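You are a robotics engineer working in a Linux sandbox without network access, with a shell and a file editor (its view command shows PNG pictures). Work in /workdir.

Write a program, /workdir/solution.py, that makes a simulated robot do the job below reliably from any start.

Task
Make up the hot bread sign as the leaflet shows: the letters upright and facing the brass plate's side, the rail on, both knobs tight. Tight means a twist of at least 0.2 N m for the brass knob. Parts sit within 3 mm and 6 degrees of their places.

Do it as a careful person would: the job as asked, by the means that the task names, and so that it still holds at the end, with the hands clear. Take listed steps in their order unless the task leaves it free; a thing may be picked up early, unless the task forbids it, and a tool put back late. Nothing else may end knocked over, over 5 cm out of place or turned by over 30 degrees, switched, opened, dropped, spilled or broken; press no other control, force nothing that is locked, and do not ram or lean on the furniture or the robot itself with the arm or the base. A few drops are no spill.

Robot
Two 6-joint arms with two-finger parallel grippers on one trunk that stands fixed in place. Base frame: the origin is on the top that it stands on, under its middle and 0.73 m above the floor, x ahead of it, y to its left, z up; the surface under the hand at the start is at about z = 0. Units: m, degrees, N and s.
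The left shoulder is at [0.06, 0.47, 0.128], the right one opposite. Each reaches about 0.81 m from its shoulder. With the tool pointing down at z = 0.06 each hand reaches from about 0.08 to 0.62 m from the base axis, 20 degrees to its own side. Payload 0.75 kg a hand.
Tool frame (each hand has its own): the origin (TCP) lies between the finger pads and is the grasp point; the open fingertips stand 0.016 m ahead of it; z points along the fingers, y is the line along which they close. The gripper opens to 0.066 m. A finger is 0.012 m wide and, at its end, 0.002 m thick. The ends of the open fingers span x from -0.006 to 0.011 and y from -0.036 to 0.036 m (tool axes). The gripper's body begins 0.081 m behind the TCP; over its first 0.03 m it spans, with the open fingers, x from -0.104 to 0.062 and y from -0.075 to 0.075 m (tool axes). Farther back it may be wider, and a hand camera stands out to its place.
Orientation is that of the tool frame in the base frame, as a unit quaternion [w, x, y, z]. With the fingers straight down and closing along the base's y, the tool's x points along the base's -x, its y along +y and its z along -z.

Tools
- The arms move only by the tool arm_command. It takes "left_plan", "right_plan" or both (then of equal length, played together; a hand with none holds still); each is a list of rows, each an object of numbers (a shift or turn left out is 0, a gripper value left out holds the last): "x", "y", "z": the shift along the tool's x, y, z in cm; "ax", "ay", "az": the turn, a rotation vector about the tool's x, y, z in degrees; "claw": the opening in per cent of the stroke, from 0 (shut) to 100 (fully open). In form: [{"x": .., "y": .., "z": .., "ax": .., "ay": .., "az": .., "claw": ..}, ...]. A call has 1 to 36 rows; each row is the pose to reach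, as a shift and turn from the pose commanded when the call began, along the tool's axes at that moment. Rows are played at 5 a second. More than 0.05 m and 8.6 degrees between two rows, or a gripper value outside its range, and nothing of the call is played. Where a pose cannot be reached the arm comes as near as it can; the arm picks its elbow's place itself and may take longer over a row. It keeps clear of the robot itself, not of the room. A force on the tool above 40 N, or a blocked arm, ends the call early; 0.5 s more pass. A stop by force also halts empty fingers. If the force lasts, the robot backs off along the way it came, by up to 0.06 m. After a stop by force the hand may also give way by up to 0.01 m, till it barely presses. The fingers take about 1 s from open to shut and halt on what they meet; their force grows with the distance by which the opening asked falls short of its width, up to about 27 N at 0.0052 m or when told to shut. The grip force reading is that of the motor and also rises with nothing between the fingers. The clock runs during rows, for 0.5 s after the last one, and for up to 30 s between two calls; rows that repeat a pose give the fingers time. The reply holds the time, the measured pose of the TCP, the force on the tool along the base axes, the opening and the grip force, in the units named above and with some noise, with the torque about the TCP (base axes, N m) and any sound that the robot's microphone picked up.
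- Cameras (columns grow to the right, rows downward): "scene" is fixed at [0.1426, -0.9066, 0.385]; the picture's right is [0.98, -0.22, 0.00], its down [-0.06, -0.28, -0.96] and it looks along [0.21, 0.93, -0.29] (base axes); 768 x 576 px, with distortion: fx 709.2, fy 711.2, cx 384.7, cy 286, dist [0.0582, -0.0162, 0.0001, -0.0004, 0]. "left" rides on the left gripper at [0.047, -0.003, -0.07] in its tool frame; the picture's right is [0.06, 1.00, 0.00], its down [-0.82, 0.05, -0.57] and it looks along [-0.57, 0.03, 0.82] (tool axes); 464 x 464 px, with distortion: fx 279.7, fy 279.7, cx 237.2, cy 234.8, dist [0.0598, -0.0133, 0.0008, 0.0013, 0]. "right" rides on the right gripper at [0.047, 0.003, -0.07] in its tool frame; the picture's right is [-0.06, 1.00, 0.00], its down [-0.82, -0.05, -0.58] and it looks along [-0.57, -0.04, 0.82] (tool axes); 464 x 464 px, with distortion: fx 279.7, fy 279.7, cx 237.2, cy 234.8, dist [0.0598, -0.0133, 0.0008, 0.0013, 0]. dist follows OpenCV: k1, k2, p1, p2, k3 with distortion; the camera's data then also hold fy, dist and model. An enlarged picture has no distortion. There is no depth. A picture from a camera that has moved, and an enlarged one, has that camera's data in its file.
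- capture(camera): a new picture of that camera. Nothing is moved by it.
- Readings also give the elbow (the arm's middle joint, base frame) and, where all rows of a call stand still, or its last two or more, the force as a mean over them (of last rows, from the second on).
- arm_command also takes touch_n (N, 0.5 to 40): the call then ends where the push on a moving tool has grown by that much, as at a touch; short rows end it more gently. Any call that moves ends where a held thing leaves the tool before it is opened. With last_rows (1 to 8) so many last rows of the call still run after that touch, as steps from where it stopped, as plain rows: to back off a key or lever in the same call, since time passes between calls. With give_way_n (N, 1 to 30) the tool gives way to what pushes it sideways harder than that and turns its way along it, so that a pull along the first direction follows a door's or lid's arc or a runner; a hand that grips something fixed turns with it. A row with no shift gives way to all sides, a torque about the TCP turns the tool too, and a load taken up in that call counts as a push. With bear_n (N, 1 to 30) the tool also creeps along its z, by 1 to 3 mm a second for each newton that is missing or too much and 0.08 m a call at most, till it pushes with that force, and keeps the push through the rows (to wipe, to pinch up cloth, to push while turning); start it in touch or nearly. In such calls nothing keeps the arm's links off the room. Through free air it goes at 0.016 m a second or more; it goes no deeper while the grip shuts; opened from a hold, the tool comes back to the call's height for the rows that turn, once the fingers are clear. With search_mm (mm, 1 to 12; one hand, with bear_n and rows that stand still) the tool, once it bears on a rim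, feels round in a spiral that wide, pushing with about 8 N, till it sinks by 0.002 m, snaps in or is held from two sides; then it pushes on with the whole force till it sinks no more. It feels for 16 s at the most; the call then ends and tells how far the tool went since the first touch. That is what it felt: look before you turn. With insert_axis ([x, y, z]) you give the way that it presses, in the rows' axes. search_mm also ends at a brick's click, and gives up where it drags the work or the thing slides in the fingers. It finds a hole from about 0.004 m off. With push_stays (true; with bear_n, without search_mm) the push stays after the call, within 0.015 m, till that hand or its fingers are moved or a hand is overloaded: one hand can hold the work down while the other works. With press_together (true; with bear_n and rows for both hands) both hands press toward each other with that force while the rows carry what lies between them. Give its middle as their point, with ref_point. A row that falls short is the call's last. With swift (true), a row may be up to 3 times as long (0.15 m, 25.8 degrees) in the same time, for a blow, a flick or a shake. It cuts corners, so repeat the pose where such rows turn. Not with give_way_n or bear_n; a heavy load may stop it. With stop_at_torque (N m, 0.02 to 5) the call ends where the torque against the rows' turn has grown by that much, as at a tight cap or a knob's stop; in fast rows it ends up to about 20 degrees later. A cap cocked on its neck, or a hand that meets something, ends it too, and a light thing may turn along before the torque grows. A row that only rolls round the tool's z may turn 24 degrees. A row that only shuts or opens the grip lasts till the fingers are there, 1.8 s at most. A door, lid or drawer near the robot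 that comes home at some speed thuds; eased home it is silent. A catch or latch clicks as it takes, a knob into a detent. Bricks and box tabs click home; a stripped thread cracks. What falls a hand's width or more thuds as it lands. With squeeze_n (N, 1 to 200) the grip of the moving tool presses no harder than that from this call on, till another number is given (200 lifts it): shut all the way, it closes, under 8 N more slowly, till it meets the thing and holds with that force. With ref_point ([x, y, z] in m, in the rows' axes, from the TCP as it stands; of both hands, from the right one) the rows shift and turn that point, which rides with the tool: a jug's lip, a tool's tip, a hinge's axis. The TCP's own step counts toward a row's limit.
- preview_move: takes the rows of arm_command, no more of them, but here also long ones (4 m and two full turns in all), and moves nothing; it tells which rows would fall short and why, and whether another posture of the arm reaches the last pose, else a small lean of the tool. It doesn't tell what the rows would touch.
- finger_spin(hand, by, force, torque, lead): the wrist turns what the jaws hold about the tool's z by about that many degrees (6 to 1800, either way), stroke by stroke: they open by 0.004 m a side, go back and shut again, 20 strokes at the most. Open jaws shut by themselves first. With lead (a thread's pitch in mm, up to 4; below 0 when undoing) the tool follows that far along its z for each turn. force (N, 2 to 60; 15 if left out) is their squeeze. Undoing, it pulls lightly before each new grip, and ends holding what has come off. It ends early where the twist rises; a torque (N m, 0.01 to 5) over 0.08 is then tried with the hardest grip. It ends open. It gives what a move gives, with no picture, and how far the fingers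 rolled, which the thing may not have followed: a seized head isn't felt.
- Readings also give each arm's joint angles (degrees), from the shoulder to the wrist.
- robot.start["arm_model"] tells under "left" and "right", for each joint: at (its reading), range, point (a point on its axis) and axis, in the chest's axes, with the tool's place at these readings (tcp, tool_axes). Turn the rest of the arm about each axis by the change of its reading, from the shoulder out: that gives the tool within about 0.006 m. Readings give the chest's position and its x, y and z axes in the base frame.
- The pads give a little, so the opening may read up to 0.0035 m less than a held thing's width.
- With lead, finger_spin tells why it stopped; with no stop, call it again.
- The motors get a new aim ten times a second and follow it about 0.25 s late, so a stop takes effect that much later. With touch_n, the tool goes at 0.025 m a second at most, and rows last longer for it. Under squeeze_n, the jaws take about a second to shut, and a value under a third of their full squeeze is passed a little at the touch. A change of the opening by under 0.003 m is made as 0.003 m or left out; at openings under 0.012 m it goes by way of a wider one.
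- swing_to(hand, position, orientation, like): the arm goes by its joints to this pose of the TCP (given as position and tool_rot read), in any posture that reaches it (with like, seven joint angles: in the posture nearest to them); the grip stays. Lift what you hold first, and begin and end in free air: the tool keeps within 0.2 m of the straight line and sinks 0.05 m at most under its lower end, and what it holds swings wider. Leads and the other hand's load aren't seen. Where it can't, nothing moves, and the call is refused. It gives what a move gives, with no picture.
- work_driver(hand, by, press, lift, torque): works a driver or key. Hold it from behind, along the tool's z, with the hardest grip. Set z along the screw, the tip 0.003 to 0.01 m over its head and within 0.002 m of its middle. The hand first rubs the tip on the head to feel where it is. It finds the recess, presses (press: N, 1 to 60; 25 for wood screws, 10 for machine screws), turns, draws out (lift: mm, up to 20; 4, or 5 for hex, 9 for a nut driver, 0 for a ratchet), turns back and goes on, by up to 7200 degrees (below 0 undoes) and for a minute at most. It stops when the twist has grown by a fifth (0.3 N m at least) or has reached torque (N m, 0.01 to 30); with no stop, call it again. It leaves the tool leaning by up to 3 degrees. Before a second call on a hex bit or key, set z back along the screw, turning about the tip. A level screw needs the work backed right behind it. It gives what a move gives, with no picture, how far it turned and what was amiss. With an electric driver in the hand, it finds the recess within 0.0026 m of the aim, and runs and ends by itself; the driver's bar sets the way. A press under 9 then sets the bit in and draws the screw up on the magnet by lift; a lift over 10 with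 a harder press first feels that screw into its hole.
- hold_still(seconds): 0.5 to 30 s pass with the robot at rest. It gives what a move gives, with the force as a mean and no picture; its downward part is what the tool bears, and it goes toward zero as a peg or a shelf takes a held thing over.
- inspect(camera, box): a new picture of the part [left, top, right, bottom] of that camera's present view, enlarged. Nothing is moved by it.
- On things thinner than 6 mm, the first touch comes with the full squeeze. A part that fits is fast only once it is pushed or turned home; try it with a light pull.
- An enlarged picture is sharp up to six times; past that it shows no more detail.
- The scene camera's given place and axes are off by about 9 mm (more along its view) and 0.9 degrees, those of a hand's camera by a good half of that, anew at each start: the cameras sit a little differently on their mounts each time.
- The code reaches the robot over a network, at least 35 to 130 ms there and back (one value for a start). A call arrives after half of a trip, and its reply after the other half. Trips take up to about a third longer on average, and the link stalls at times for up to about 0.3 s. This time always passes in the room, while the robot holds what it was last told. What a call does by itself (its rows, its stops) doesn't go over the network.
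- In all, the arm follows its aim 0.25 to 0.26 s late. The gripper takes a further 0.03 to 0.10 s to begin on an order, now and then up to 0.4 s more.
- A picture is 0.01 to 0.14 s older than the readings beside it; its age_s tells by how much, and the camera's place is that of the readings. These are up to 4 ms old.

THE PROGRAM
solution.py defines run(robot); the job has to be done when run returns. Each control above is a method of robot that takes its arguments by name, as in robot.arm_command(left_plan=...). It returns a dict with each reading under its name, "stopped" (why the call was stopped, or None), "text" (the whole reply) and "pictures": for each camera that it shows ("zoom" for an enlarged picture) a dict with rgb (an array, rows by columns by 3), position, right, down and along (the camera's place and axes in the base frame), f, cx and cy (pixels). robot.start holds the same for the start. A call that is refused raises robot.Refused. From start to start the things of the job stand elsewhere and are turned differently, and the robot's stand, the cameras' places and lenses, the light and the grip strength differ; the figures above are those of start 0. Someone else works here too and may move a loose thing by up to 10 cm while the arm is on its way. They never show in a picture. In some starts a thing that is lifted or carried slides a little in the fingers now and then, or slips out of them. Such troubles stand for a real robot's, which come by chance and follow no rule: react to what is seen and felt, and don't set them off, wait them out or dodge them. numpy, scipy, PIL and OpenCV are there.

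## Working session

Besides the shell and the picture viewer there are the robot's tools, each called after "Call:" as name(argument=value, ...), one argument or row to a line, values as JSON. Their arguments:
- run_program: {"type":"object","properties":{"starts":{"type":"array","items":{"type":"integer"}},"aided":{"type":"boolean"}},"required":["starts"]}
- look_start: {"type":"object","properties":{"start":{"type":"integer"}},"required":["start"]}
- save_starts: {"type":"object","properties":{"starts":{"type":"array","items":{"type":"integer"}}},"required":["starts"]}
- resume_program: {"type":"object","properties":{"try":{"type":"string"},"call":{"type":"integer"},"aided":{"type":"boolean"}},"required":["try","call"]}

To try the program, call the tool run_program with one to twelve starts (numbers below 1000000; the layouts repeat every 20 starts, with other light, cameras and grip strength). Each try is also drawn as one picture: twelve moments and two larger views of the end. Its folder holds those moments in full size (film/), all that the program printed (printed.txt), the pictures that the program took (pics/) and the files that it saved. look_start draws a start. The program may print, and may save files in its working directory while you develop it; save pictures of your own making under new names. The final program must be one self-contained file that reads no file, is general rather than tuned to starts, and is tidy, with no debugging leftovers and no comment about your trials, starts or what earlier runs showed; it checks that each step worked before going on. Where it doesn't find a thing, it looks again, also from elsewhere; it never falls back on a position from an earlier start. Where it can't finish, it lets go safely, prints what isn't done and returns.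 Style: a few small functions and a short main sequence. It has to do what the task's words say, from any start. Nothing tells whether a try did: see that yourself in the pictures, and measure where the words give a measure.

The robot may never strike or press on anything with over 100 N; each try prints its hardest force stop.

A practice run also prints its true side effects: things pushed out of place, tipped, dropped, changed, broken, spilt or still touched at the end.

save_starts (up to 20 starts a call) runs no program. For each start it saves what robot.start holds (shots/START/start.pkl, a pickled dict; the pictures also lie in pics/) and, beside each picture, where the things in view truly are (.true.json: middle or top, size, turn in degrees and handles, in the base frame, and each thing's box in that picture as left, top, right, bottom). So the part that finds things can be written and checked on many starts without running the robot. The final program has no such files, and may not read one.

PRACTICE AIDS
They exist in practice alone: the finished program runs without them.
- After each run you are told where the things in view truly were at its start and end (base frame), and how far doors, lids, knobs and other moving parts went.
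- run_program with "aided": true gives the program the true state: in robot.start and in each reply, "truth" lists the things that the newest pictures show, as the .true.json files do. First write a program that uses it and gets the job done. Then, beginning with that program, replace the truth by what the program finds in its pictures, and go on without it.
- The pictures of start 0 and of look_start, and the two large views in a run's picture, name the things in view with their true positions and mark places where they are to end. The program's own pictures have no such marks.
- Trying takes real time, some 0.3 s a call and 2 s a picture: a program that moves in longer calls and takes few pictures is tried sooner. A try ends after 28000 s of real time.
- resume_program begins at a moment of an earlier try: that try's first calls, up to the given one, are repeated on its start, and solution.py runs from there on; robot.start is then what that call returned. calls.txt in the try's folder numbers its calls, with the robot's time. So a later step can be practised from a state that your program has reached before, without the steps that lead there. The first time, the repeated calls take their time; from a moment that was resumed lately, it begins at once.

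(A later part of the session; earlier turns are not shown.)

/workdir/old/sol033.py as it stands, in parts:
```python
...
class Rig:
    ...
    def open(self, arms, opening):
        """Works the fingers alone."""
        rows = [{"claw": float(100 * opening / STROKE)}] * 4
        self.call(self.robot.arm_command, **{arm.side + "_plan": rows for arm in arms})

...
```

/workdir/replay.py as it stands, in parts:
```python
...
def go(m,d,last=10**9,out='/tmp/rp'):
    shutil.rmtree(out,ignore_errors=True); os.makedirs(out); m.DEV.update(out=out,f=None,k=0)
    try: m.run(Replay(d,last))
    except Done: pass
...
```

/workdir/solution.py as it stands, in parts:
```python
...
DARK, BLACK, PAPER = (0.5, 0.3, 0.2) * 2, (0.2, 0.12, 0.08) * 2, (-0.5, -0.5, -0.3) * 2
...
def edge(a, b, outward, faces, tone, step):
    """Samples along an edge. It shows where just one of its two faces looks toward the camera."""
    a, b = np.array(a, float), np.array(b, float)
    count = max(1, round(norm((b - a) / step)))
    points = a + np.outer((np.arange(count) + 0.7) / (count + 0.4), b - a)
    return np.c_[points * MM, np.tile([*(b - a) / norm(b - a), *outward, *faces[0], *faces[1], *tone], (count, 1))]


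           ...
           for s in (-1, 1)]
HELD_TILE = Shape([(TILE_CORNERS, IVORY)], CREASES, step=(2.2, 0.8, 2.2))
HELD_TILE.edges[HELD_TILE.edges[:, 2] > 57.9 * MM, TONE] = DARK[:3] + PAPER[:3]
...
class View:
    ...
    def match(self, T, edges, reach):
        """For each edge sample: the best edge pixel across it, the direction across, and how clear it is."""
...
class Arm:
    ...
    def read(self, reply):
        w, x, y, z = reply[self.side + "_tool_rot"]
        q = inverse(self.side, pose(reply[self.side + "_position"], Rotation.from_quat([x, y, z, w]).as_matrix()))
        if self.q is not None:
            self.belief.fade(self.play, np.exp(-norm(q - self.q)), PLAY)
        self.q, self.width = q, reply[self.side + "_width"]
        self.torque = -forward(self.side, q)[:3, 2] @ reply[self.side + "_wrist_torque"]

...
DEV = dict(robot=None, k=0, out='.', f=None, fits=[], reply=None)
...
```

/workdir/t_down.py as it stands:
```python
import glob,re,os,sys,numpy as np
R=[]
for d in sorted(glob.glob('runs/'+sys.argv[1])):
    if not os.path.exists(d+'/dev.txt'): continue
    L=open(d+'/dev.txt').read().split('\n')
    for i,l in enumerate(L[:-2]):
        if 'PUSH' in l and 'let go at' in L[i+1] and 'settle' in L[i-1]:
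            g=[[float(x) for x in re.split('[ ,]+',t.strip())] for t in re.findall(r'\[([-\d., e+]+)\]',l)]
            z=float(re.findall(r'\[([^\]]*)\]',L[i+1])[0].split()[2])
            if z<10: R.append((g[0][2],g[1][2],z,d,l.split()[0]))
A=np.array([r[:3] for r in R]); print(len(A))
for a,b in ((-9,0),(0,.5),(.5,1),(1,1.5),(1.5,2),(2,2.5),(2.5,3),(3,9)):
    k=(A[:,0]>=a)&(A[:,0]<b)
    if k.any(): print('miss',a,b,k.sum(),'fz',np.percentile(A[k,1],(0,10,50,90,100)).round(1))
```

```bash
cd /workdir && cat src/log.py; cat src/dev.py; cat replay.py; cat util.py; cat mont.py; cat build.sh
```

```text
import pickle, time as _time
class Logged:
    def __init__(s, robot):
        s.r = robot; s.start = robot.start; s.Refused = robot.Refused; s.n = 0
        s.f = open('log.pkl', 'wb'); s.put('start', {}, robot.start)
    def put(s, name, kw, r):
        q = dict(r); q['pictures'] = {c: {k: (v if k != 'rgb' else cv2.imencode('.png', v)[1]) for k, v in p.items()} for c, p in r.get('pictures', {}).items()}
        pickle.dump((s.n, name, kw, q), s.f); s.f.flush()
    def note(s, name, **kw):
        pickle.dump((s.n, name, kw, {}), s.f); s.f.flush()
    def __getattr__(s, name):
        def call(**kw):
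            s.n += 1
            r = getattr(s.r, name)(**kw)
            s.put(name, kw, r)
            return r
        return call


# DEV ----------------------------------------------------------------
import os, sys, warnings; warnings.filterwarnings("ignore", "Gimbal")
np.set_printoptions(precision=2, suppress=True, linewidth=200)
DEV = dict(robot=None, k=0, out='.', f=None, fits=[], reply=None)
def say(*a):
    if DEV['f'] is None: DEV['f'] = open(DEV['out'] + '/dev.txt', 'w')
    print(DEV['robot'].n, ' '.join(' '.join(map(str, a)).split()).replace('[ ', '['), file=DEV['f'], flush=True)
def fmt(T): return f"{(T[:3, 3] * 1000).round(1)} {Rotation.from_matrix(T[:3, :3]).as_euler('xyz', True).round(1)}"
def force(arm): return DEV['reply'][arm.side + '_force']
def overlay(view, T, E, k=2):
    if not hasattr(view, 'img'):
        view.img = cv2.resize((255 * (view.rgb[:, :, ::-1] / 255).clip(0, 1) ** 0.7).astype(np.uint8), None, fx=k, fy=k, interpolation=cv2.INTER_CUBIC)
        cs = cv2.findContours(cv2.resize(view.clear, None, fx=k, fy=k), cv2.RETR_LIST, cv2.CHAIN_APPROX_SIMPLE)[0]
        cv2.drawContours(view.img, cs, -1, (255, 128, 0), 1)
    px = view.project(T, E[:, :3]); ok = view.shows(px)
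    if ok.sum() > 1:
        h, n, w = view.match(T, E[ok], 2); good = (w > .3) & (norm(h - px[ok], axis=1) < 1.2)
        for (u, v), g in zip((px[ok] + 0.5) * k - 0.5, good): cv2.circle(view.img, (int(round(u)), int(round(v))), 1, (0, 255, 0) if g else (0, 0, 255), -1)
    cv2.imwrite(f"{DEV['out']}/f{getattr(view, 'n', DEV['robot'].n):03d}.jpg", view.img, [1, 80])
_measure = World.measure
def measure(self, view, model, outline, scatter=None):
    t = _time.time(); prior = model(); fit, accept = _measure(self, view, model, outline, scatter)
    DEV['fits'].append(f"{fit.share:.2f}/{fit.count}")
    def acc(*a):
        if DEV.get('quiet'): return accept(*a)
        DEV['fits'].append('d' + fmt(inv(prior) @ twist(fit.x) @ prior)); accept(); overlay(view, model(), outline(model()))
    return fit, acc
World.measure = measure
_sees = World.sees
def sees(self, view, thing, *a, **k):
    DEV['fits'] = []; r = _sees(self, view, thing, *a, **k)
    if not r: T = inv(view.camera()) @ thing.pose(); overlay(view, T, self.outline(thing, T))
    say(view.arm.side[0], 'sees' if r else 'MISSES', thing.name, *DEV['fits'], '->', fmt(thing.place.value))
    return r
World.sees = sees
_call = Rig.call
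def call(self, control, **k):
    r = DEV['reply'] = _call(self, control, **k)
    extra = {a: b for a, b in r.items() if not a.startswith(('left_', 'right_', 'chest', 'left joints', 'right joints')) and a not in ('t', 'text', 'pictures', 'truth', 'arm_model') and b is not None}
    if extra: say('REPLY', extra)
    return r
Rig.call = call
def _trouble(self, *a): Exception.__init__(self, *a); say('TROUBLE', *a)
Trouble.__init__ = _trouble
def calib(arm): say('calib', arm.side, deg(arm.offset.value), deg(arm.flex.value), fmt(arm.mount.value), 'play', fmt(arm.play.value))
_follow = Rig.follow
def follow(self, *a, **k):
    try: _follow(self, *a, **k)
    except Trouble as e:
        if not (hasattr(type(DEV['robot']), 'replay') and str(e).endswith('None')): raise
Rig.follow = follow
_squared = squared_up
def squared_up(view, face, size):
    im = _squared(view, face, size); DEV['k'] += 1
    cv2.imwrite(f"{DEV['out']}/p{DEV['robot'].n:03d}_{DEV['k']:02d}_{size[0]}.png", im[..., ::-1].astype(np.uint8)); return im
_lay = lay
def lay(*a):
    f = _lay(*a); DEV.setdefault('laid', []).append((sum((x.share - .5) * x.count for x in f), [f'{x.share:.2f}/{x.count}' for x in f])); return f
_recognise = recognise
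def recognise(world, thing, place, views, **k):
    DEV['laid'] = []; DEV['quiet'] = True; r = _recognise(world, thing, place, views, **k); DEV['quiet'] = False
    if r and len(views) > 1:
        for v in views: T = inv(v.camera()) @ thing.pose(); overlay(v, T, world.outline(thing, T))
    say('recognise', thing.name, len(views), r, *max(DEV['laid'])[1], fmt(thing.pose() if thing.known() else place[0])); return r
_look = World.look
def look(self, *a):
    v = _look(self, *a); v.n = DEV['robot'].n; return v
World.look = look
_route = route
def route(world, part):
    t = _time.process_time(); r = _route(world, part)
    if r: say('ROUTE', part.name, getattr(part, 'letter', ''), 'from', fmt(part.pose()), 'stops', r[2], 'to', fmt(r[1]), {k: fmt(g) for k, g in r[0].items()}, round(_time.process_time() - t, 1))
    return r
_meeting = meeting
def meeting(world, part):
    t = _time.process_time(); r = _meeting(world, part)
    if r: say('MEET', part.name, fmt(part.pose()), {k: (fmt(g), deg(inverse(k, r[2] @ g)).round()) for k, g in (r[0] | r[1]).items()}, fmt(r[2]), round(_time.process_time() - t, 1))
    return r
_slide = slide
def slide(world, part):
    r = _slide(world, part)
    if r: say('SLIDE', part.name, fmt(part.pose()), {k: fmt(g) for k, g in r[0].items()}, fmt(r[1]))
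    return r
_way_out = way_out
def way_out(world, part):
    r = _way_out(world, part)
    if r: say('PLUCK', part.name, fmt(part.pose()), {k: fmt(part.pose() @ g) for k, g in r[0].items()})
    return r
_stroke = stroke
def stroke(rig, arm):
    DEV['tw'] = []; r = _stroke(rig, arm); say('twists', any(t > TIGHT for t in r), DEV.pop('tw'), arm.width); return r
_move = Rig.move
def move(self, arms, T, step=20, **k):
    _move(self, arms, T, step, **k)
    if 'push' in k: say('PUSH', [(arm.miss(T), force(arm)) for arm in arms])
Rig.move = move
_settle = Rig.settle
def settle(self, arms, T, within, **k):
    n = DEV['robot'].n; _settle(self, arms, T, within, **k); say('settle', DEV['robot'].n - n, [arm.miss(T) for arm in arms])
Rig.settle = settle
_roll = Rig.roll
def roll(self, arm, d):
    _roll(self, arm, d); DEV.setdefault('tw', []).append(round(arm.torque * 100))
Rig.roll = roll
_let_go = let_go
def let_go(world, arms, *a, **k):
    say('let go at', fmt(inv(world.base.pose()) @ arms[0].tip()) if world.base.known() else '', [(arm.width, force(arm)) for arm in arms], DEV.pop('tw', '')); _let_go(world, arms, *a, **k)
_read_racks = read_racks
def read_racks(world):
    try: _read_racks(world)
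    finally:
        say('LETTERS', [t.letter for t in world.tiles])
        for t in world.things[1:9]: say('FOUND', t.name, fmt(t.pose()) if t.known() else None)
_run = run
def run(robot):
    DEV['robot'] = robot if hasattr(type(robot), 'replay') else Logged(robot)
    t = _time.time(); c = _time.process_time()
    try: _run(DEV['robot'])
    finally: say('END real', round(_time.time() - t), 'cpu', round(_time.process_time() - c))
_seen_from = seen_from
def seen_from(world, thing, side):
    r = _seen_from(world, thing, side); say('SIDE', thing.name, side, r, DEV['fits'][-1:]); return r
import sys,os,shutil,importlib.util
from util import *
class Done(BaseException): pass
class Replay:
    replay=True
    class Refused(Exception): pass
    def __init__(s,d,last=10**9):
        s.L=[e for e in load(d) if e[3]]; s.i=0; s.n=0; s.start=s.get(0); s.last=last
    def get(s,i):
        e=s.L[i]; r=dict(e[3]); r['pictures']={c:pic(e,c) for c in r['pictures']}; s.n=e[0]; return r
    def note(s,*a,**k): pass
    def __getattr__(s,name):
        def call(**kw):
            if s.i+1>=len(s.L) or s.n>=s.last: raise Done
            if name in('capture','inspect'):
                s.i+=1
                while s.L[s.i][1]!=name:
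                    s.i+=1
                    if s.i>=len(s.L): raise Done
                if s.L[s.i][2]['camera']!=kw['camera']: print('diverged at',s.n); raise Done
            elif s.L[s.i+1][1]==name: s.i+=1
            else: return s.get(max(i for i in range(s.i+1) if 'left_width' in s.L[i][3]))
            return s.get(s.i)
        return call
def module(path):
    sp=importlib.util.spec_from_file_location('sol',path); m=importlib.util.module_from_spec(sp); sp.loader.exec_module(m); return m
def go(m,d,last=10**9,out='/tmp/rp'):
    shutil.rmtree(out,ignore_errors=True); os.makedirs(out); m.DEV.update(out=out,f=None,k=0)
    try: m.run(Replay(d,last))
    except Done: pass
if __name__=='__main__':
    go(module('/workdir/solution.py'),sys.argv[1],int(sys.argv[2]) if len(sys.argv)>2 else 10**9)
import pickle,glob,cv2,numpy as np
np.set_printoptions(precision=2,suppress=True,linewidth=200)
def load(d):
    out=[]
    import io
    with io.BytesIO(b''.join(open(p,'rb').read() for p in sorted(glob.glob(d+'/log.pkl*')))) as f:
        while True:
            try: out.append(pickle.load(f))
            except EOFError: break
    return out
def pic(e,c=None):
    r=e[3]; p=dict(r['pictures'][c or list(r['pictures'])[0]]); p['rgb']=cv2.imdecode(p['rgb'],1)
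    return p
import sys,cv2,numpy as np
def mont(files,out,cols,scale=1.0,label=True):
    ims=[cv2.imread(f) if isinstance(f,str) else f for f in files]
    h=max(i.shape[0] for i in ims); w=max(i.shape[1] for i in ims)
    rows=(len(ims)+cols-1)//cols
    M=np.zeros((rows*h,cols*w,3),np.uint8)
    for k,i in enumerate(ims):
        r,c=divmod(k,cols); M[r*h:r*h+i.shape[0],c*w:c*w+i.shape[1]]=i
        if label and isinstance(files[k],str): cv2.putText(M,files[k].split('/')[-1][:-4],(c*w+4,r*h+int(14/scale)),0,0.45/scale,(0,255,255),1+(scale<0.7))
    if scale!=1: M=cv2.resize(M,None,fx=scale,fy=scale,interpolation=cv2.INTER_AREA if scale<1 else cv2.INTER_CUBIC)
    cv2.imwrite(out,M)
if __name__=='__main__':
    mont(sys.argv[3:],'/workdir/pics/m.png',int(sys.argv[1]),float(sys.argv[2]))
#!/bin/bash
# build.sh [experiment]  -> dev solution.py ; build.sh final -> clean
cd /workdir
if [ "$1" = final ]; then cat src/p[0-9]_*.py > solution.py
else cat src/p[0-9]_*.py src/log.py ${1:+src/$1.py} src/dev.py > solution.py; fi
python3 -c "import solution"
```

```bash
cd /workdir && ls runs/060_start515/ | head -80 | tr '\n' ' '; python3 mont.py 2 0.8 runs/060_start515/f121.jpg runs/060_start515/f126.jpg runs/060_start515/f128.jpg runs/060_start515/f132.jpg
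```

```text
calls.txt dev.txt f005.jpg f008.jpg f011.jpg f015.jpg f018.jpg f021.jpg f026.jpg f029.jpg f032.jpg f037.jpg f042.jpg f045.jpg f048.jpg f053.jpg f056.jpg f059.jpg f073.jpg f076.jpg f079.jpg f082.jpg f088.jpg f094.jpg f114.jpg f116.jpg f121.jpg f126.jpg f128.jpg f132.jpg f135.jpg f138.jpg f142.jpg f151.jpg f154.jpg f159.jpg f162.jpg f163.jpg f168.jpg f169.jpg f172.jpg f173.jpg f176.jpg f180.jpg f184.jpg f188.jpg f194.jpg f196.jpg f201.jpg f209.jpg f211.jpg f224.jpg f226.jpg f230.jpg f232.jpg f238.jpg f244.jpg f248.jpg f254.jpg f258.jpg f260.jpg f265.jpg f273.jpg f275.jpg f286.jpg f288.jpg f292.jpg f295.jpg f297.jpg f301.jpg f303.jpg f308.jpg f313.jpg f314.jpg f316.jpg f325.jpg film film.png log.pkl p012_01_170.png 
```

View /workdir/pics/m.png

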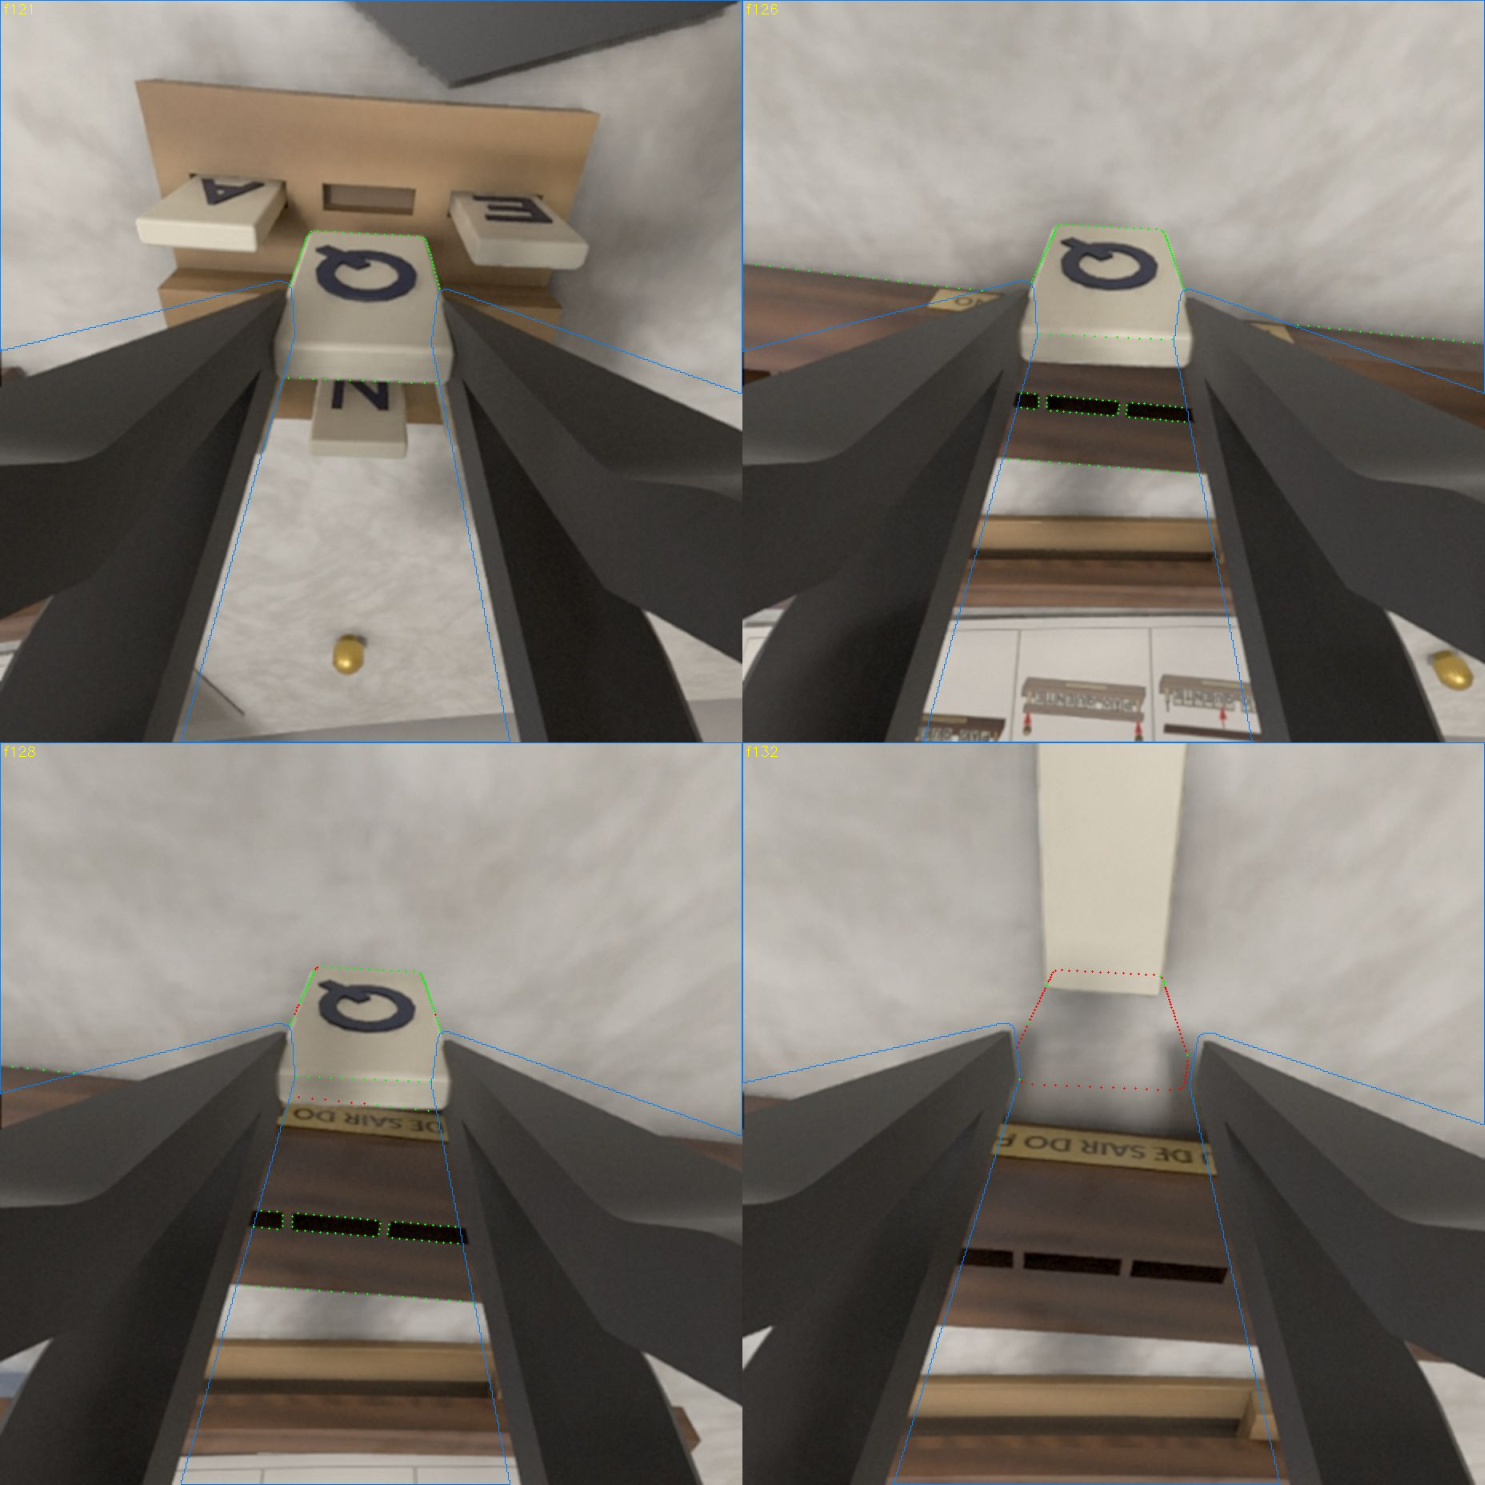

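```bash
cd /workdir && python3 t_down.py '0[3456]*'; grep -h "sees tile.* [01]\.[0-9]*/[0-9]* [01]\.[0-9]*/[0-9]* d" runs/0[456]*/dev.txt | grep -E "\] \[-?1[678][0-9.]* [-0-9. ]* -?(8[5-9]|9[0-5])[0-9. ]*\]$" | head -30; grep -l "sees tile.* 5[0-9]\.[0-9 ]*\] \[-\?1[78][0-9.]* [-0-9. ]* -\?\(8[5-9]\|9[0-5]\)[0-9. ]*\]$" runs/0[456]*/dev.txt | wc -l
```

```text
456
miss -9 0 13 fz [2.8 4.5 6.3 9.1 9.9]
miss 0 0.5 3 fz [5.9 6.4 8.2 8.4 8.4]
miss 0.5 1 21 fz [ 2.4  4.9  8.2 12.  13.6]
miss 1 1.5 76 fz [ 2.   7.1  9.9 14.5 16.8]
miss 1.5 2 147 fz [ 4.2  7.9 11.4 14.4 16. ]
miss 2 2.5 129 fz [ 6.3  8.3 12.  14.9 17.2]
miss 2.5 3 49 fz [ 6.1  8.2 13.1 15.5 17. ]
miss 3 9 18 fz [ 4.8 10.4 13.  16.5 16.9]
283 l sees tile 0.57/60 1.00/65 d[0.2 0.8 -6.9] [-0.6 -0. 0. ] -> [2. -0.2 64.8] [179.4 0.1 -90. ]
538 l sees tile 0.69/60 0.92/70 d[0. -0. -0.1] [-0.1 -0.1 -0.1] -> [3.2 -0.1 58.2] [179.6 0.2 -90. ]
540 l sees tile 0.78/60 0.98/70 d[-0. -0. -0.1] [-0.1 0. -0.1] -> [3.2 -0.1 58.3] [179.5 0.2 -89.9]
311 l sees tile 0.77/59 1.00/61 d[-0.2 0.7 -4. ] [-0.4 0.3 0.2] -> [2.9 0.1 61.8] [179.3 -0.2 -90.3]
126 l sees tile 0.63/59 0.96/72 d[-0.3 2.3 -12.5] [4. 0.3 0. ] -> [0.8 0.2 69.8] [-175.8 -0.3 -90.1]
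13
```

```bash
cd /workdir && cat t_read.py | head -60; ls t_*.py | tr '\n' ' '; du -sh runs; df -h /workdir | tail -1
```

```text
import sys,re,glob,os,types,pickle
from replay import *
from multiprocessing import Pool
def job(d):
    m=types.ModuleType('sol'); exec(open(d+'/solution.py').read(),m.__dict__); m.overlay=lambda *a,**k:None
    R=[]; rl=m.read_letter
    def read_letter(view,tile):
        seat=min(m.RACK_SEATS,key=lambda s:m.norm(np.array(s)*.001-tile.place.value[:3,3]))
        S={}
        for lean in (0,10,-10):
            rgb=m._squared(view,tile.holder.pose()@m.shift(*seat)@m.turn(x=lean)@tile.face,tile.face_size)
            for k in m.STROKES: S[lean,k]=float(m.letter_likeness(rgb,k))
        r=rl(view,tile); R.append((d,view.n,r,S))
        if len(R)==12: raise Done
        return r
    m.read_letter=read_letter
    try: go(m,d,400,out='/tmp/sh/'+d[5:])
    except Exception as e: print(d,repr(e))
    return R
if __name__=='__main__':
    D=[d for d in sorted(glob.glob('runs/0[45][0-9]*')) if os.path.exists(d+'/dev.txt') and 'LETTERS' in open(d+'/dev.txt').read()]
    with Pool(2) as P: R=sum(P.map(job,D,1),[])
    pickle.dump(R,open('/tmp/read.pkl','wb')); print(len(R))
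    out=[]
    for d,n,r,S in R:
        best=max(S,key=S.get); second=max((k for k in S if k[1]!=best[1]),key=S.get)
        out.append((round(S[best]-S[second],3),d,n,r,best,round(S[best],2),second))
        if best!=(0,r): print('DIFF',out[-1])
    for o in sorted(out)[:10]: print(o)
t_astray.py t_col.py t_down.py t_eval.py t_ex.py t_ex2.py t_find.py t_fing.py t_fing2.py t_fing3.py t_fingers.py t_fric.py t_graze.py t_graze2.py t_grip.py t_held.py t_held2.py t_held3.py t_held4.py t_held5.py t_knob.py t_leaf.py t_lean.py t_let.py t_railg.py t_rb.py t_read.py t_shade.py t_short.py t_side.py t_sp.py t_starts.py t_tilt.py t_tilt2.py t_tone.py 18G	runs
/dev/vda        252G   21G   61G  26% /
```

```bash
cd /workdir && cat > t_crease.py <<'EOF'
import sys,re,glob,os,types,pickle
from replay import *
from multiprocessing import Pool
PAT=re.compile(r"(\d+) . (sees|MISSES) tile.* [567]\d\.[0-9 ]*\] \[-?1[78][0-9.]* [-0-9. ]* -?(8[5-9]|9[0-5])[0-9. ]*\]$")
def job(d):
    old=[l for l in open(d+'/dev.txt').read().split('\n') if PAT.match(l)]
    src=open(d+'/solution.py').read()
    if 'HELD_TILE = Shape' not in src: return d+' old'
    src=src.replace('HELD_TILE = Shape','CREASES += [edge((-14, %s * s, %s), (14, %s * s, %s), (0, -s, 1), ((0, s, -0.3), (0, 0, 0)), PAPER, 2.2) for s in (-1, 1)]\nHELD_TILE = Shape'%tuple(sys.argv[1:3]*2))
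    m=types.ModuleType('sol'); exec(src,m.__dict__)
    ov=m.overlay; ns={int(l.split()[0]) for l in old}
    m.overlay=lambda *a,**k: ov(*a,**k) if m.DEV['robot'].n in ns else None
    out='/tmp/sh/'+d[5:]
    try: go(m,d,max(ns)+1,out=out)
    except Exception as e: print(d,repr(e))
    new=[l for l in open(out+'/dev.txt').read().split('\n') if PAT.match(l)]
    return '\n'.join([d]+['  o '+l for l in old]+['  n '+l for l in new])
if __name__=='__main__':
    D=[d for d in sorted(glob.glob('runs/0[456][0-9]*')) if os.path.exists(d+'/dev.txt') and any(PAT.match(l) for l in open(d+'/dev.txt').read().split('\n'))]
    with Pool(2) as P:
        for r in P.imap(job,D): print(r,flush=True)
EOF
export OMP_NUM_THREADS=1 OPENBLAS_NUM_THREADS=1; timeout 560 python3 t_crease.py 3.6 57.2
```

```text
runs/046_start187
  o 309 l sees tile 1.00/58 d[0.1 0.2 0.3] [0. -0.1 -0. ] -> [3.1 -0.1 57. ] [-180. 0.1 -90. ]
  o 314 l sees tile 1.00/58 d[-0.1 0.1 -0.2] [-0. 0.1 -0. ] -> [3. -0. 57.2] [180. 0.1 -89.9]
  o 316 l sees tile 0.98/58 d[-0. 0.1 -0.1] [0. 0. -0.1] -> [3. -0. 57.2] [180. 0. -89.9]
  n 309 l sees tile 0.83/69 0.88/68 d[0.1 0.2 0.3] [-0. -0.1 -0. ] -> [3.1 -0.1 57. ] [180. 0.1 -90. ]
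  n 314 l sees tile 0.83/70 0.78/77 d[-0.1 0.1 -0.2] [-0. 0. -0.] -> [3. -0. 57.2] [180. 0.1 -89.9]
  n 316 l sees tile 0.82/70 0.79/72 d[-0. 0.1 -0.1] [-0. -0. -0.1] -> [2.9 0. 57.3] [179.9 0.1 -89.9]
runs/046_start310
  o 278 l sees tile 1.00/60 d[-0. 0.2 0.1] [0.1 -0. -0.1] -> [2.8 0. 58. ] [-179.9 0. -90. ]
  o 283 l sees tile 0.57/60 1.00/65 d[0.2 0.8 -6.9] [-0.6 -0. 0. ] -> [2. -0.2 64.8] [179.4 0.1 -90. ]
  o 285 l sees tile 1.00/65 d[-0. 0. -0.1] [-0.1 0. 0.1] -> [2. -0.2 64.9] [179.4 0. -90. ]
  n 278 l sees tile 0.84/71 0.83/77 d[-0. 0.2 0.1] [0.1 -0. -0.1] -> [2.8 0. 58. ] [-179.9 0. -90. ]
  n 283 l sees tile 0.48/71 0.96/78 d[0.2 0.8 -7. ] [-0.8 -0. 0. ] -> [2. -0.2 64.9] [179.3 0.1 -90. ]
  n 285 l sees tile 0.92/78 d[-0. 0. -0.1] [-0. 0.1 -0. ] -> [2. -0.1 65. ] [179.3 0. -90. ]
runs/046_start331
  o 317 l sees tile 0.98/60 d[0.1 -0.4 0.6] [-0.1 -0.1 -0. ] -> [3.3 -0.1 58. ] [179.9 0.1 -90. ]
  o 322 l sees tile 0.99/60 d[0.1 0. -0.1] [0. -0.1 -0. ] -> [3.3 -0.2 58.1] [180. 0.2 -90. ]
  o 324 l sees tile 0.98/60 d[0. 0. 0.1] [0.1 -0.1 0. ] -> [3.3 -0.2 58. ] [-179.9 0.3 -90. ]
  o 533 l sees tile 0.99/60 d[0.1 0.1 0.5] [-0.3 -0.1 0.1] -> [3.2 -0.1 58.1] [179.7 0.1 -90.1]
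  o 538 l sees tile 0.69/60 0.92/70 d[0. -0. -0.1] [-0.1 -0.1 -0.1] -> [3.2 -0.1 58.2] [179.6 0.2 -90. ]
  o 540 l sees tile 0.78/60 0.98/70 d[-0. -0. -0.1] [-0.1 0. -0.1] -> [3.2 -0.1 58.3] [179.5 0.2 -89.9]
  n 317 l sees tile 0.82/72 0.83/79 d[0.1 -0.4 0.6] [-0.1 -0.1 -0. ] -> [3.3 -0.1 58. ] [179.9 0.1 -90. ]
  n 322 l sees tile 0.83/72 0.81/79 d[0.1 0. -0.1] [0. -0.1 -0. ] -> [3.3 -0.2 58.1] [179.9 0.2 -90. ]
  n 324 l sees tile 0.82/72 0.95/71 d[0.1 -0.3 1.3] [-0.7 -0.3 -0. ] -> [3.6 -0.3 56.8] [179.2 0.5 -89.9]
  n 533 l sees tile 0.86/72 d[0.1 0.1 0.5] [-0.4 -0.1 0.1] -> [3.2 -0.1 58.1] [179.6 0.1 -90.1]
  n 538 l sees tile 0.72/72 0.79/83 d[0. 0. -0.1] [0.1 -0.1 -0.1] -> [3.2 -0.1 58.2] [179.7 0.2 -90.1]
  n 540 l sees tile 0.80/72 0.82/83 d[-0. 0. -0.1] [0. 0. -0.1] -> [3.2 -0.1 58.3] [179.7 0.2 -90. ]
runs/049_start187
  o 305 l sees tile 1.00/58 d[0. 0. 0.3] [-0. -0. -0.2] -> [2.4 -0. 57.4] [180. 0. -89.8]
  o 310 l sees tile 0.95/58 d[0. -0. 0.1] [0.1 -0.1 -0. ] -> [2.4 -0.1 57.3] [-180. 0.1 -89.8]
  o 312 l sees tile 0.97/58 d[0. -0. -0.] [-0. -0.1 -0. ] -> [2.4 -0.1 57.3] [-180. 0.2 -89.8]
  n 305 l sees tile 0.83/70 0.83/70 d[0. 0. 0.3] [-0. -0. -0.2] -> [2.4 -0. 57.4] [180. 0. -89.8]
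  n 310 l sees tile 0.78/70 0.83/75 d[0. -0. 0.1] [0.1 -0.1 -0. ] -> [2.4 -0.1 57.3] [-179.9 0.1 -89.8]
  n 312 l sees tile 0.80/70 0.83/76 d[0. -0. -0.] [-0. -0.1 -0. ] -> [2.4 -0.1 57.3] [-180. 0.2 -89.8]
runs/050_start407
  o 312 l sees tile 1.00/58 d[0.1 0. 0.4] [0.2 -0.1 -0. ] -> [2.2 -0.1 58.3] [-179.8 0.1 -90. ]
  o 317 l sees tile 0.99/59 d[-0.1 0.1 -0.3] [-0. 0. -0.1] -> [2. 0. 58.6] [-179.9 0. -89.9]
  o 319 l sees tile 1.00/59 d[-0. 0.1 -0.3] [-0.1 -0. 0. ] -> [1.9 0.1 58.8] [-180. 0. -89.9]
  n 312 l sees tile 0.83/70 0.81/77 d[0.1 0. 0.4] [0.2 -0.1 -0.1] -> [2.2 -0.1 58.3] [-179.8 0.1 -89.9]
  n 317 l sees tile 0.84/71 0.81/78 d[-0.1 0.1 -0.3] [-0. 0. -0.1] -> [2. 0. 58.6] [-179.9 0. -89.9]
  n 319 l sees tile 0.82/71 0.83/78 d[-0. 0.1 -0.3] [-0.1 -0. -0. ] -> [1.9 0.1 58.9] [-180. 0. -89.9]
runs/050_start410
  o 306 l sees tile 1.00/59 d[0.1 -0.2 0.3] [-0.3 -0.1 0.1] -> [3.6 -0.1 57.7] [179.7 0.1 -90.1]
  o 311 l sees tile 0.77/59 1.00/61 d[-0.2 0.7 -4. ] [-0.4 0.3 0.2] -> [2.9 0.1 61.8] [179.3 -0.2 -90.3]
  o 313 l sees tile 1.00/61 d[-0. 0. -0.1] [-0. 0. 0.1] -> [2.9 0.1 61.9] [179.3 -0.2 -90.3]
  n 306 l sees tile 0.84/71 0.84/70 d[0.1 -0.2 0.3] [-0.3 -0.1 0.1] -> [3.6 -0.1 57.7] [179.7 0.1 -90.1]
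  n 311 l sees tile 0.79/71 0.89/73 d[-0. 0.1 -0.4] [-0.1 0. -0.1] -> [3.5 -0. 58.1] [179.6 0.1 -90. ]
  n 313 l sees tile 0.78/71 0.87/73 d[-0. 0.1 -0.3] [-0.1 0. -0. ] -> [3.4 -0. 58.4] [179.5 0.1 -89.9]
runs/050_start411
  o 313 l sees tile 1.00/58 d[0.2 -0.1 0.6] [-0.2 -0.2 0.1] -> [3.8 -0.2 57. ] [179.8 0.2 -90.1]
  o 318 l sees tile 0.95/59 d[0.1 0.1 -0.2] [0.1 -0. -0.1] -> [3.6 -0.3 57.1] [179.9 0.2 -90. ]
  o 320 l sees tile 0.95/59 d[0. 0.1 -0.3] [-0.1 -0. -0. ] -> [3.6 -0.3 57.4] [179.8 0.2 -90. ]
  o 504 l sees tile 0.99/60 d[0.3 -0. -0.1] [-0.7 -0.1 0.1] -> [3.4 -0.3 58.1] [179.3 0.1 -90.1]
  o 509 l sees tile 0.96/60 d[0. 0.1 -0.1] [0. 0. -0.] -> [3.3 -0.3 58.3] [179.3 0.1 -90.1]
  o 511 l sees tile 0.95/59 d[0. 0. -0.1] [0. -0. 0.1] -> [3.3 -0.3 58.4] [179.3 0.1 -90.2]
  n 313 l sees tile 0.86/69 d[0.2 -0.1 0.6] [-0.2 -0.2 0.1] -> [3.8 -0.2 57. ] [179.8 0.2 -90.1]
  n 318 l sees tile 0.80/70 0.88/70 d[0.1 0.1 -0.2] [0.1 -0. -0.1] -> [3.6 -0.3 57.1] [179.9 0.2 -90. ]
  n 320 l sees tile 0.80/70 0.76/79 d[0. 0.1 -0.3] [-0.1 -0. -0. ] -> [3.6 -0.3 57.4] [179.8 0.2 -90. ]
  n 504 l sees tile 0.91/72 d[0.3 -0. -0.2] [-0.8 -0.1 0.2] -> [3.4 -0.3 58.2] [179.2 0.1 -90.2]
  n 509 l sees tile 0.80/72 0.87/70 d[0. 0.1 -0.1] [0. 0. -0.] -> [3.3 -0.4 58.3] [179.3 0.1 -90.1]
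  n 511 l sees tile 0.78/70 0.86/70 d[0. 0. -0.1] [0. -0. 0.1] -> [3.3 -0.4 58.4] [179.3 0.1 -90.2]
runs/050_start415
  o 271 l sees tile 1.00/55 d[0.2 0.1 0.3] [-0.2 -0.1 0.1] -> [2. -0.2 57.3] [179.8 0.1 -90.1]
  o 276 l sees tile 1.00/56 d[-0.1 0. -0.1] [-0. 0. -0.1] -> [2. -0.1 57.4] [179.8 0.1 -90.1]
  o 278 l sees tile 0.99/56 d[-0.1 0.1 -0.2] [-0.1 -0. -0.1] -> [2. 0. 57.6] [179.7 0.1 -90. ]
  n 271 l sees tile 0.82/67 0.77/74 d[0.2 0.1 0.3] [-0.2 -0.1 0.1] -> [2. -0.2 57.3] [179.8 0.1 -90.1]
  n 276 l sees tile 0.92/68 d[-0.1 0.1 -0.2] [-0.1 0.1 -0.1] -> [2. -0. 57.5] [179.7 0.1 -90. ]
  n 278 l sees tile 0.93/68 d[-0.1 0.1 -0.2] [-0.1 -0. -0.1] -> [1.9 0. 57.7] [179.6 0.1 -90. ]
runs/050_start417
  o 289 l sees tile 1.00/58 d[0. -0. -0.1] [0. -0.1 -0. ] -> [2.9 -0. 57.4] [-180. 0.1 -90. ]
  o 294 l sees tile 0.96/58 d[0. -0. 0.1] [0. -0. -0.] -> [2.9 -0.1 57.3] [-179.9 0.1 -89.9]
  o 296 l sees tile 0.97/58 d[0. 0. -0.] [0. -0.1 0. ] -> [2.9 -0.1 57.4] [-179.9 0.2 -90. ]
  n 289 l sees tile 0.83/70 0.79/77 d[0. -0. -0.1] [0. -0.1 -0. ] -> [2.9 -0. 57.4] [-180. 0.1 -90. ]
  n 294 l sees tile 0.80/70 0.80/78 d[0. -0. 0.1] [0. -0. -0.] -> [2.9 -0.1 57.3] [-179.9 0.1 -90. ]
  n 296 l sees tile 0.80/70 0.81/79 d[0. 0. -0.] [0. -0.1 0. ] -> [2.9 -0.1 57.3] [-179.9 0.2 -90. ]
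runs/051_start430
  o 325 l sees tile 1.00/57 d[0.2 0.5 0.4] [0.1 -0.2 -0.1] -> [0.9 -0.2 56.2] [-179.9 0.2 -90. ]
  o 330 l sees tile 1.00/57 d[-0. 0.2 -0.4] [-0. 0. -0.] -> [0.8 -0.1 56.6] [-179.9 0.2 -89.9]
  o 332 l sees tile 1.00/57 d[-0. 0.1 -0.3] [-0. 0. 0.] -> [0.6 -0.1 56.9] [-179.9 0.2 -89.9]
  n 325 l sees tile 0.83/69 0.83/69 d[0.2 0.5 0.4] [0.1 -0.2 -0.1] -> [0.9 -0.2 56.2] [-179.9 0.2 -90. ]
  n 330 l sees tile 0.91/69 d[-0. 0.2 -0.5] [-0.1 0. 0. ] -> [0.8 -0.1 56.7] [-180. 0.2 -90. ]
  n 332 l sees tile 0.89/69 d[0. 0.1 -0.4] [-0.1 0. 0. ] -> [0.6 -0.1 57. ] [179.9 0.2 -90. ]
runs/060_start47231
  o 137 l sees tile 1.00/59 d[0.1 -0.6 0.3] [-0.1 -0.1 -0. ] -> [3.4 -0.1 57.1] [179.9 0.1 -90. ]
  o 142 l sees tile 1.00/59 d[0.1 0.1 -0.1] [0. -0. -0.] -> [3.3 -0.1 57.2] [179.9 0.1 -90. ]
  o 144 l sees tile 0.93/59 d[0. 0.1 -0.2] [-0. 0. 0.] -> [3.2 -0.1 57.4] [179.9 0.1 -90. ]
  n 137 l sees tile 0.85/70 d[0.1 -0.6 0.3] [-0.1 -0.1 0. ] -> [3.4 -0.1 57.1] [179.9 0.1 -90. ]
  n 142 l sees tile 0.84/70 0.83/70 d[0.1 0.1 -0.1] [0. -0. -0.] -> [3.3 -0.1 57.2] [179.9 0.1 -90. ]
  n 144 l sees tile 0.78/70 0.83/71 d[0. 0.1 -0.2] [-0. 0. 0.] -> [3.2 -0.1 57.4] [179.9 0.1 -90. ]
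runs/060_start515
  o 121 l sees tile 1.00/59 d[0.1 0.3 0.5] [0.2 -0. 0.1] -> [3.1 -0.1 57.3] [-179.8 0. -90.1]
  o 126 l sees tile 0.63/59 0.96/72 d[-0.3 2.3 -12.5] [4. 0.3 0. ] -> [0.8 0.2 69.8] [-175.8 -0.3 -90.1]
  o 128 l sees tile 0.96/72 d[-0.1 0.1 -0.4] [-0.1 0. 0. ] -> [0.7 0.2 70.2] [-175.9 -0.3 -90.2]
  n 121 l sees tile 0.84/70 0.82/77 d[0.1 0.3 0.5] [0.2 -0. 0.1] -> [3.1 -0.1 57.3] [-179.8 0. -90.1]
  n 126 l sees tile 0.53/70 0.81/85 d[-0.3 2.3 -12.5] [4. 0.3 0. ] -> [0.8 0.2 69.8] [-175.8 -0.3 -90.1]
  n 128 l sees tile 0.81/85 0.83/78 d[-0.1 0.1 -0.4] [-0.1 0. 0. ] -> [0.7 0.2 70.2] [-175.9 -0.3 -90.2]
runs/060_start777777
  o 297 l sees tile 1.00/58 d[0.2 -0.3 0.1] [0. -0.2 0.1] -> [2.8 -0.2 57.2] [-180. 0.2 -90.1]
  o 302 l sees tile 0.94/58 d[-0. -0. 0.2] [0.1 -0. 0. ] -> [2.8 -0.2 57. ] [-179.9 0.2 -90.2]
  o 304 l sees tile 0.91/58 d[0. -0. 0.] [0. -0. -0.1] -> [2.8 -0.2 56.9] [-179.9 0.3 -90.1]
  n 297 l sees tile 0.83/70 0.79/76 d[0.2 -0.3 0.1] [0. -0.2 0.1] -> [2.8 -0.2 57.2] [-180. 0.2 -90.1]
  n 302 l sees tile 0.79/70 0.88/66 d[0. -0. 0.2] [0.1 -0. 0. ] -> [2.8 -0.2 57. ] [-179.9 0.2 -90.2]
  n 304 l sees tile 0.77/69 0.83/77 d[0. -0. 0.] [0. -0. -0.1] -> [2.8 -0.2 56.9] [-179.9 0.3 -90.1]
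```

```bash
cd /workdir && python3 - <<'EOF'
s=open('t_crease.py').read()
import re
i=s.index("    src=src.replace('HELD_TILE = Shape'"); j=s.index("\n    m=types")
s=s[:i]+"    src=src.replace('HELD_TILE if isinstance(self.holder, Arm) else','HELD_TILE if isinstance(self.holder, Arm) and self.holder.width < 0.02 else')"+s[j:]
s=s.replace("['  o '+l for l in old]+","")
open('t_crease2.py','w').write(s)
EOF
export OMP_NUM_THREADS=1 OPENBLAS_NUM_THREADS=1; timeout 560 python3 t_crease2.py | cut -c1-150
```

```text
runs/046_start187
  n 309 l sees tile 1.00/58 d[0.1 0.2 0.3] [0. -0.1 -0. ] -> [3.1 -0.1 57. ] [-180. 0.1 -90. ]
  n 314 l sees tile 1.00/58 d[-0.1 0.1 -0.2] [-0. 0.1 -0. ] -> [3. -0. 57.2] [180. 0.1 -89.9]
  n 316 l sees tile 0.98/58 d[-0. 0.1 -0.1] [0. 0. -0.1] -> [3. -0. 57.2] [180. 0. -89.9]
runs/046_start310
  n 278 l sees tile 1.00/60 d[-0. 0.2 0.1] [0.1 -0. -0.1] -> [2.8 0. 58. ] [-179.9 0. -90. ]
  n 283 l sees tile 0.57/60 1.00/65 d[0.2 0.8 -6.9] [-0.6 -0. -0. ] -> [2. -0.2 64.8] [179.4 0.1 -89.9]
  n 285 l sees tile 1.00/65 d[-0. 0. -0.1] [-0.1 0. 0.1] -> [2. -0.2 64.9] [179.4 0. -90. ]
runs/046_start331
  n 317 l sees tile 0.98/60 d[0.1 -0.4 0.6] [-0.1 -0.1 -0. ] -> [3.3 -0.1 58. ] [179.9 0.1 -90. ]
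  n 322 l sees tile 0.99/60 d[0.1 0. -0.1] [0. -0.1 -0. ] -> [3.3 -0.2 58.1] [180. 0.2 -90. ]
  n 324 l sees tile 0.98/60 d[0. 0. 0.1] [0.1 -0.1 0. ] -> [3.3 -0.2 58. ] [-179.9 0.3 -90. ]
  n 533 l sees tile 0.99/60 d[0.1 0.1 0.5] [-0.3 -0.1 0.1] -> [3.2 -0.1 58.1] [179.7 0.1 -90.1]
  n 538 l sees tile 0.69/60 0.92/70 d[0. -0. -0.1] [-0.1 -0.1 -0.1] -> [3.2 -0.1 58.2] [179.6 0.2 -90. ]
  n 540 l sees tile 0.78/60 0.98/70 d[-0. -0. -0.1] [-0.1 0. -0.1] -> [3.2 -0.1 58.3] [179.5 0.2 -89.9]
runs/049_start187
  n 305 l sees tile 1.00/58 d[0. 0. 0.3] [-0. -0. -0.2] -> [2.4 -0. 57.4] [180. 0. -89.8]
  n 310 l sees tile 0.95/58 d[0. -0. 0.1] [0.1 -0.1 -0. ] -> [2.4 -0.1 57.3] [-180. 0.1 -89.8]
  n 312 l sees tile 0.97/58 d[0. -0. -0.] [-0. -0.1 -0. ] -> [2.4 -0.1 57.3] [-180. 0.2 -89.8]
runs/050_start407
  n 312 l sees tile 1.00/58 d[0.1 0. 0.4] [0.2 -0.1 -0. ] -> [2.2 -0.1 58.3] [-179.8 0.1 -90. ]
  n 317 l sees tile 0.99/59 d[-0.1 0.1 -0.3] [-0. 0. -0.1] -> [2. 0. 58.6] [-179.9 0. -89.9]
  n 319 l sees tile 1.00/59 d[-0. 0.1 -0.3] [-0.1 -0. 0. ] -> [1.9 0.1 58.8] [-180. 0. -89.9]
runs/050_start410
  n 306 l sees tile 1.00/59 d[0.1 -0.2 0.3] [-0.3 -0.1 0.1] -> [3.6 -0.1 57.7] [179.7 0.1 -90.1]
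  n 311 l sees tile 0.77/59 1.00/61 d[-0.2 0.7 -4. ] [-0.4 0.3 0.2] -> [2.9 0.1 61.8] [179.3 -0.2 -90.3]
  n 313 l sees tile 1.00/61 d[-0. 0. -0.1] [-0. 0. 0.1] -> [2.9 0.1 61.9] [179.3 -0.2 -90.3]
runs/050_start411
  n 313 l sees tile 1.00/58 d[0.2 -0.1 0.6] [-0.2 -0.2 0.1] -> [3.8 -0.2 57. ] [179.8 0.2 -90.1]
  n 318 l sees tile 0.95/59 d[0.1 0.1 -0.2] [0.1 -0. -0.1] -> [3.6 -0.3 57.1] [179.9 0.2 -90. ]
  n 320 l sees tile 0.95/59 d[0. 0.1 -0.3] [-0.1 -0. -0. ] -> [3.6 -0.3 57.4] [179.8 0.2 -90. ]
  n 504 l sees tile 0.99/60 d[0.3 -0. -0.1] [-0.7 -0.1 0.1] -> [3.4 -0.3 58.1] [179.3 0.1 -90.1]
  n 509 l sees tile 0.96/60 d[0. 0.1 -0.1] [0. 0. -0.] -> [3.3 -0.3 58.3] [179.3 0.1 -90.1]
  n 511 l sees tile 0.95/59 d[0. 0. -0.1] [0. -0. 0.1] -> [3.3 -0.3 58.4] [179.3 0.1 -90.2]
runs/050_start415
  n 271 l sees tile 1.00/55 d[0.2 0.1 0.3] [-0.2 -0.1 0.1] -> [2. -0.2 57.3] [179.8 0.1 -90.1]
  n 276 l sees tile 1.00/56 d[-0.1 0. -0.1] [-0. 0. -0.1] -> [2. -0.1 57.4] [179.8 0.1 -90.1]
  n 278 l sees tile 0.99/56 d[-0.1 0.1 -0.2] [-0.1 -0. -0.1] -> [2. 0. 57.6] [179.7 0.1 -90. ]
runs/050_start417
  n 289 l sees tile 1.00/58 d[0. -0. -0.1] [0. -0.1 -0. ] -> [2.9 -0. 57.4] [-180. 0.1 -90. ]
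  n 294 l sees tile 0.96/58 d[0. -0. 0.1] [0. -0. -0.] -> [2.9 -0.1 57.3] [-179.9 0.1 -89.9]
  n 296 l sees tile 0.97/58 d[0. 0. -0.] [0. -0.1 0. ] -> [2.9 -0.1 57.4] [-179.9 0.2 -90. ]
runs/051_start430
  n 325 l sees tile 1.00/57 d[0.2 0.5 0.4] [0.1 -0.2 -0.1] -> [0.9 -0.2 56.2] [-179.9 0.2 -90. ]
  n 330 l sees tile 1.00/57 d[-0. 0.2 -0.4] [-0. 0. -0.] -> [0.8 -0.1 56.6] [-179.9 0.2 -89.9]
  n 332 l sees tile 1.00/57 d[-0. 0.1 -0.3] [-0. 0. 0.] -> [0.6 -0.1 56.9] [-179.9 0.2 -89.9]
runs/060_start47231
  n 137 l sees tile 1.00/59 d[0.1 -0.6 0.3] [-0.1 -0.1 -0. ] -> [3.4 -0.1 57.1] [179.9 0.1 -90. ]
  n 142 l sees tile 1.00/59 d[0.1 0.1 -0.1] [0. -0. -0.] -> [3.3 -0.1 57.2] [179.9 0.1 -90. ]
  n 144 l sees tile 0.93/59 d[0. 0.1 -0.2] [-0. 0. 0.] -> [3.2 -0.1 57.4] [179.9 0.1 -90. ]
runs/060_start515
  n 121 l sees tile 1.00/59 d[0.1 0.3 0.5] [0.2 -0. 0.1] -> [3.1 -0.1 57.3] [-179.8 0. -90.1]
  n 126 l sees tile 0.63/59 0.96/72 d[-0.3 2.3 -12.5] [4. 0.3 0. ] -> [0.8 0.2 69.8] [-175.8 -0.3 -90.1]
  n 128 l sees tile 0.96/72 d[-0.1 0.1 -0.4] [-0.1 0. 0. ] -> [0.7 0.2 70.2] [-175.9 -0.3 -90.2]
runs/060_start777777
  n 297 l sees tile 1.00/58 d[0.2 -0.3 0.1] [0. -0.2 0.1] -> [2.8 -0.2 57.2] [-180. 0.2 -90.1]
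  n 302 l sees tile 0.94/58 d[-0. -0. 0.2] [0.1 -0. 0. ] -> [2.8 -0.2 57. ] [-179.9 0.2 -90.2]
  n 304 l sees tile 0.91/58 d[0. -0. 0.] [0. -0. -0.1] -> [2.8 -0.2 56.9] [-179.9 0.3 -90.1]
```

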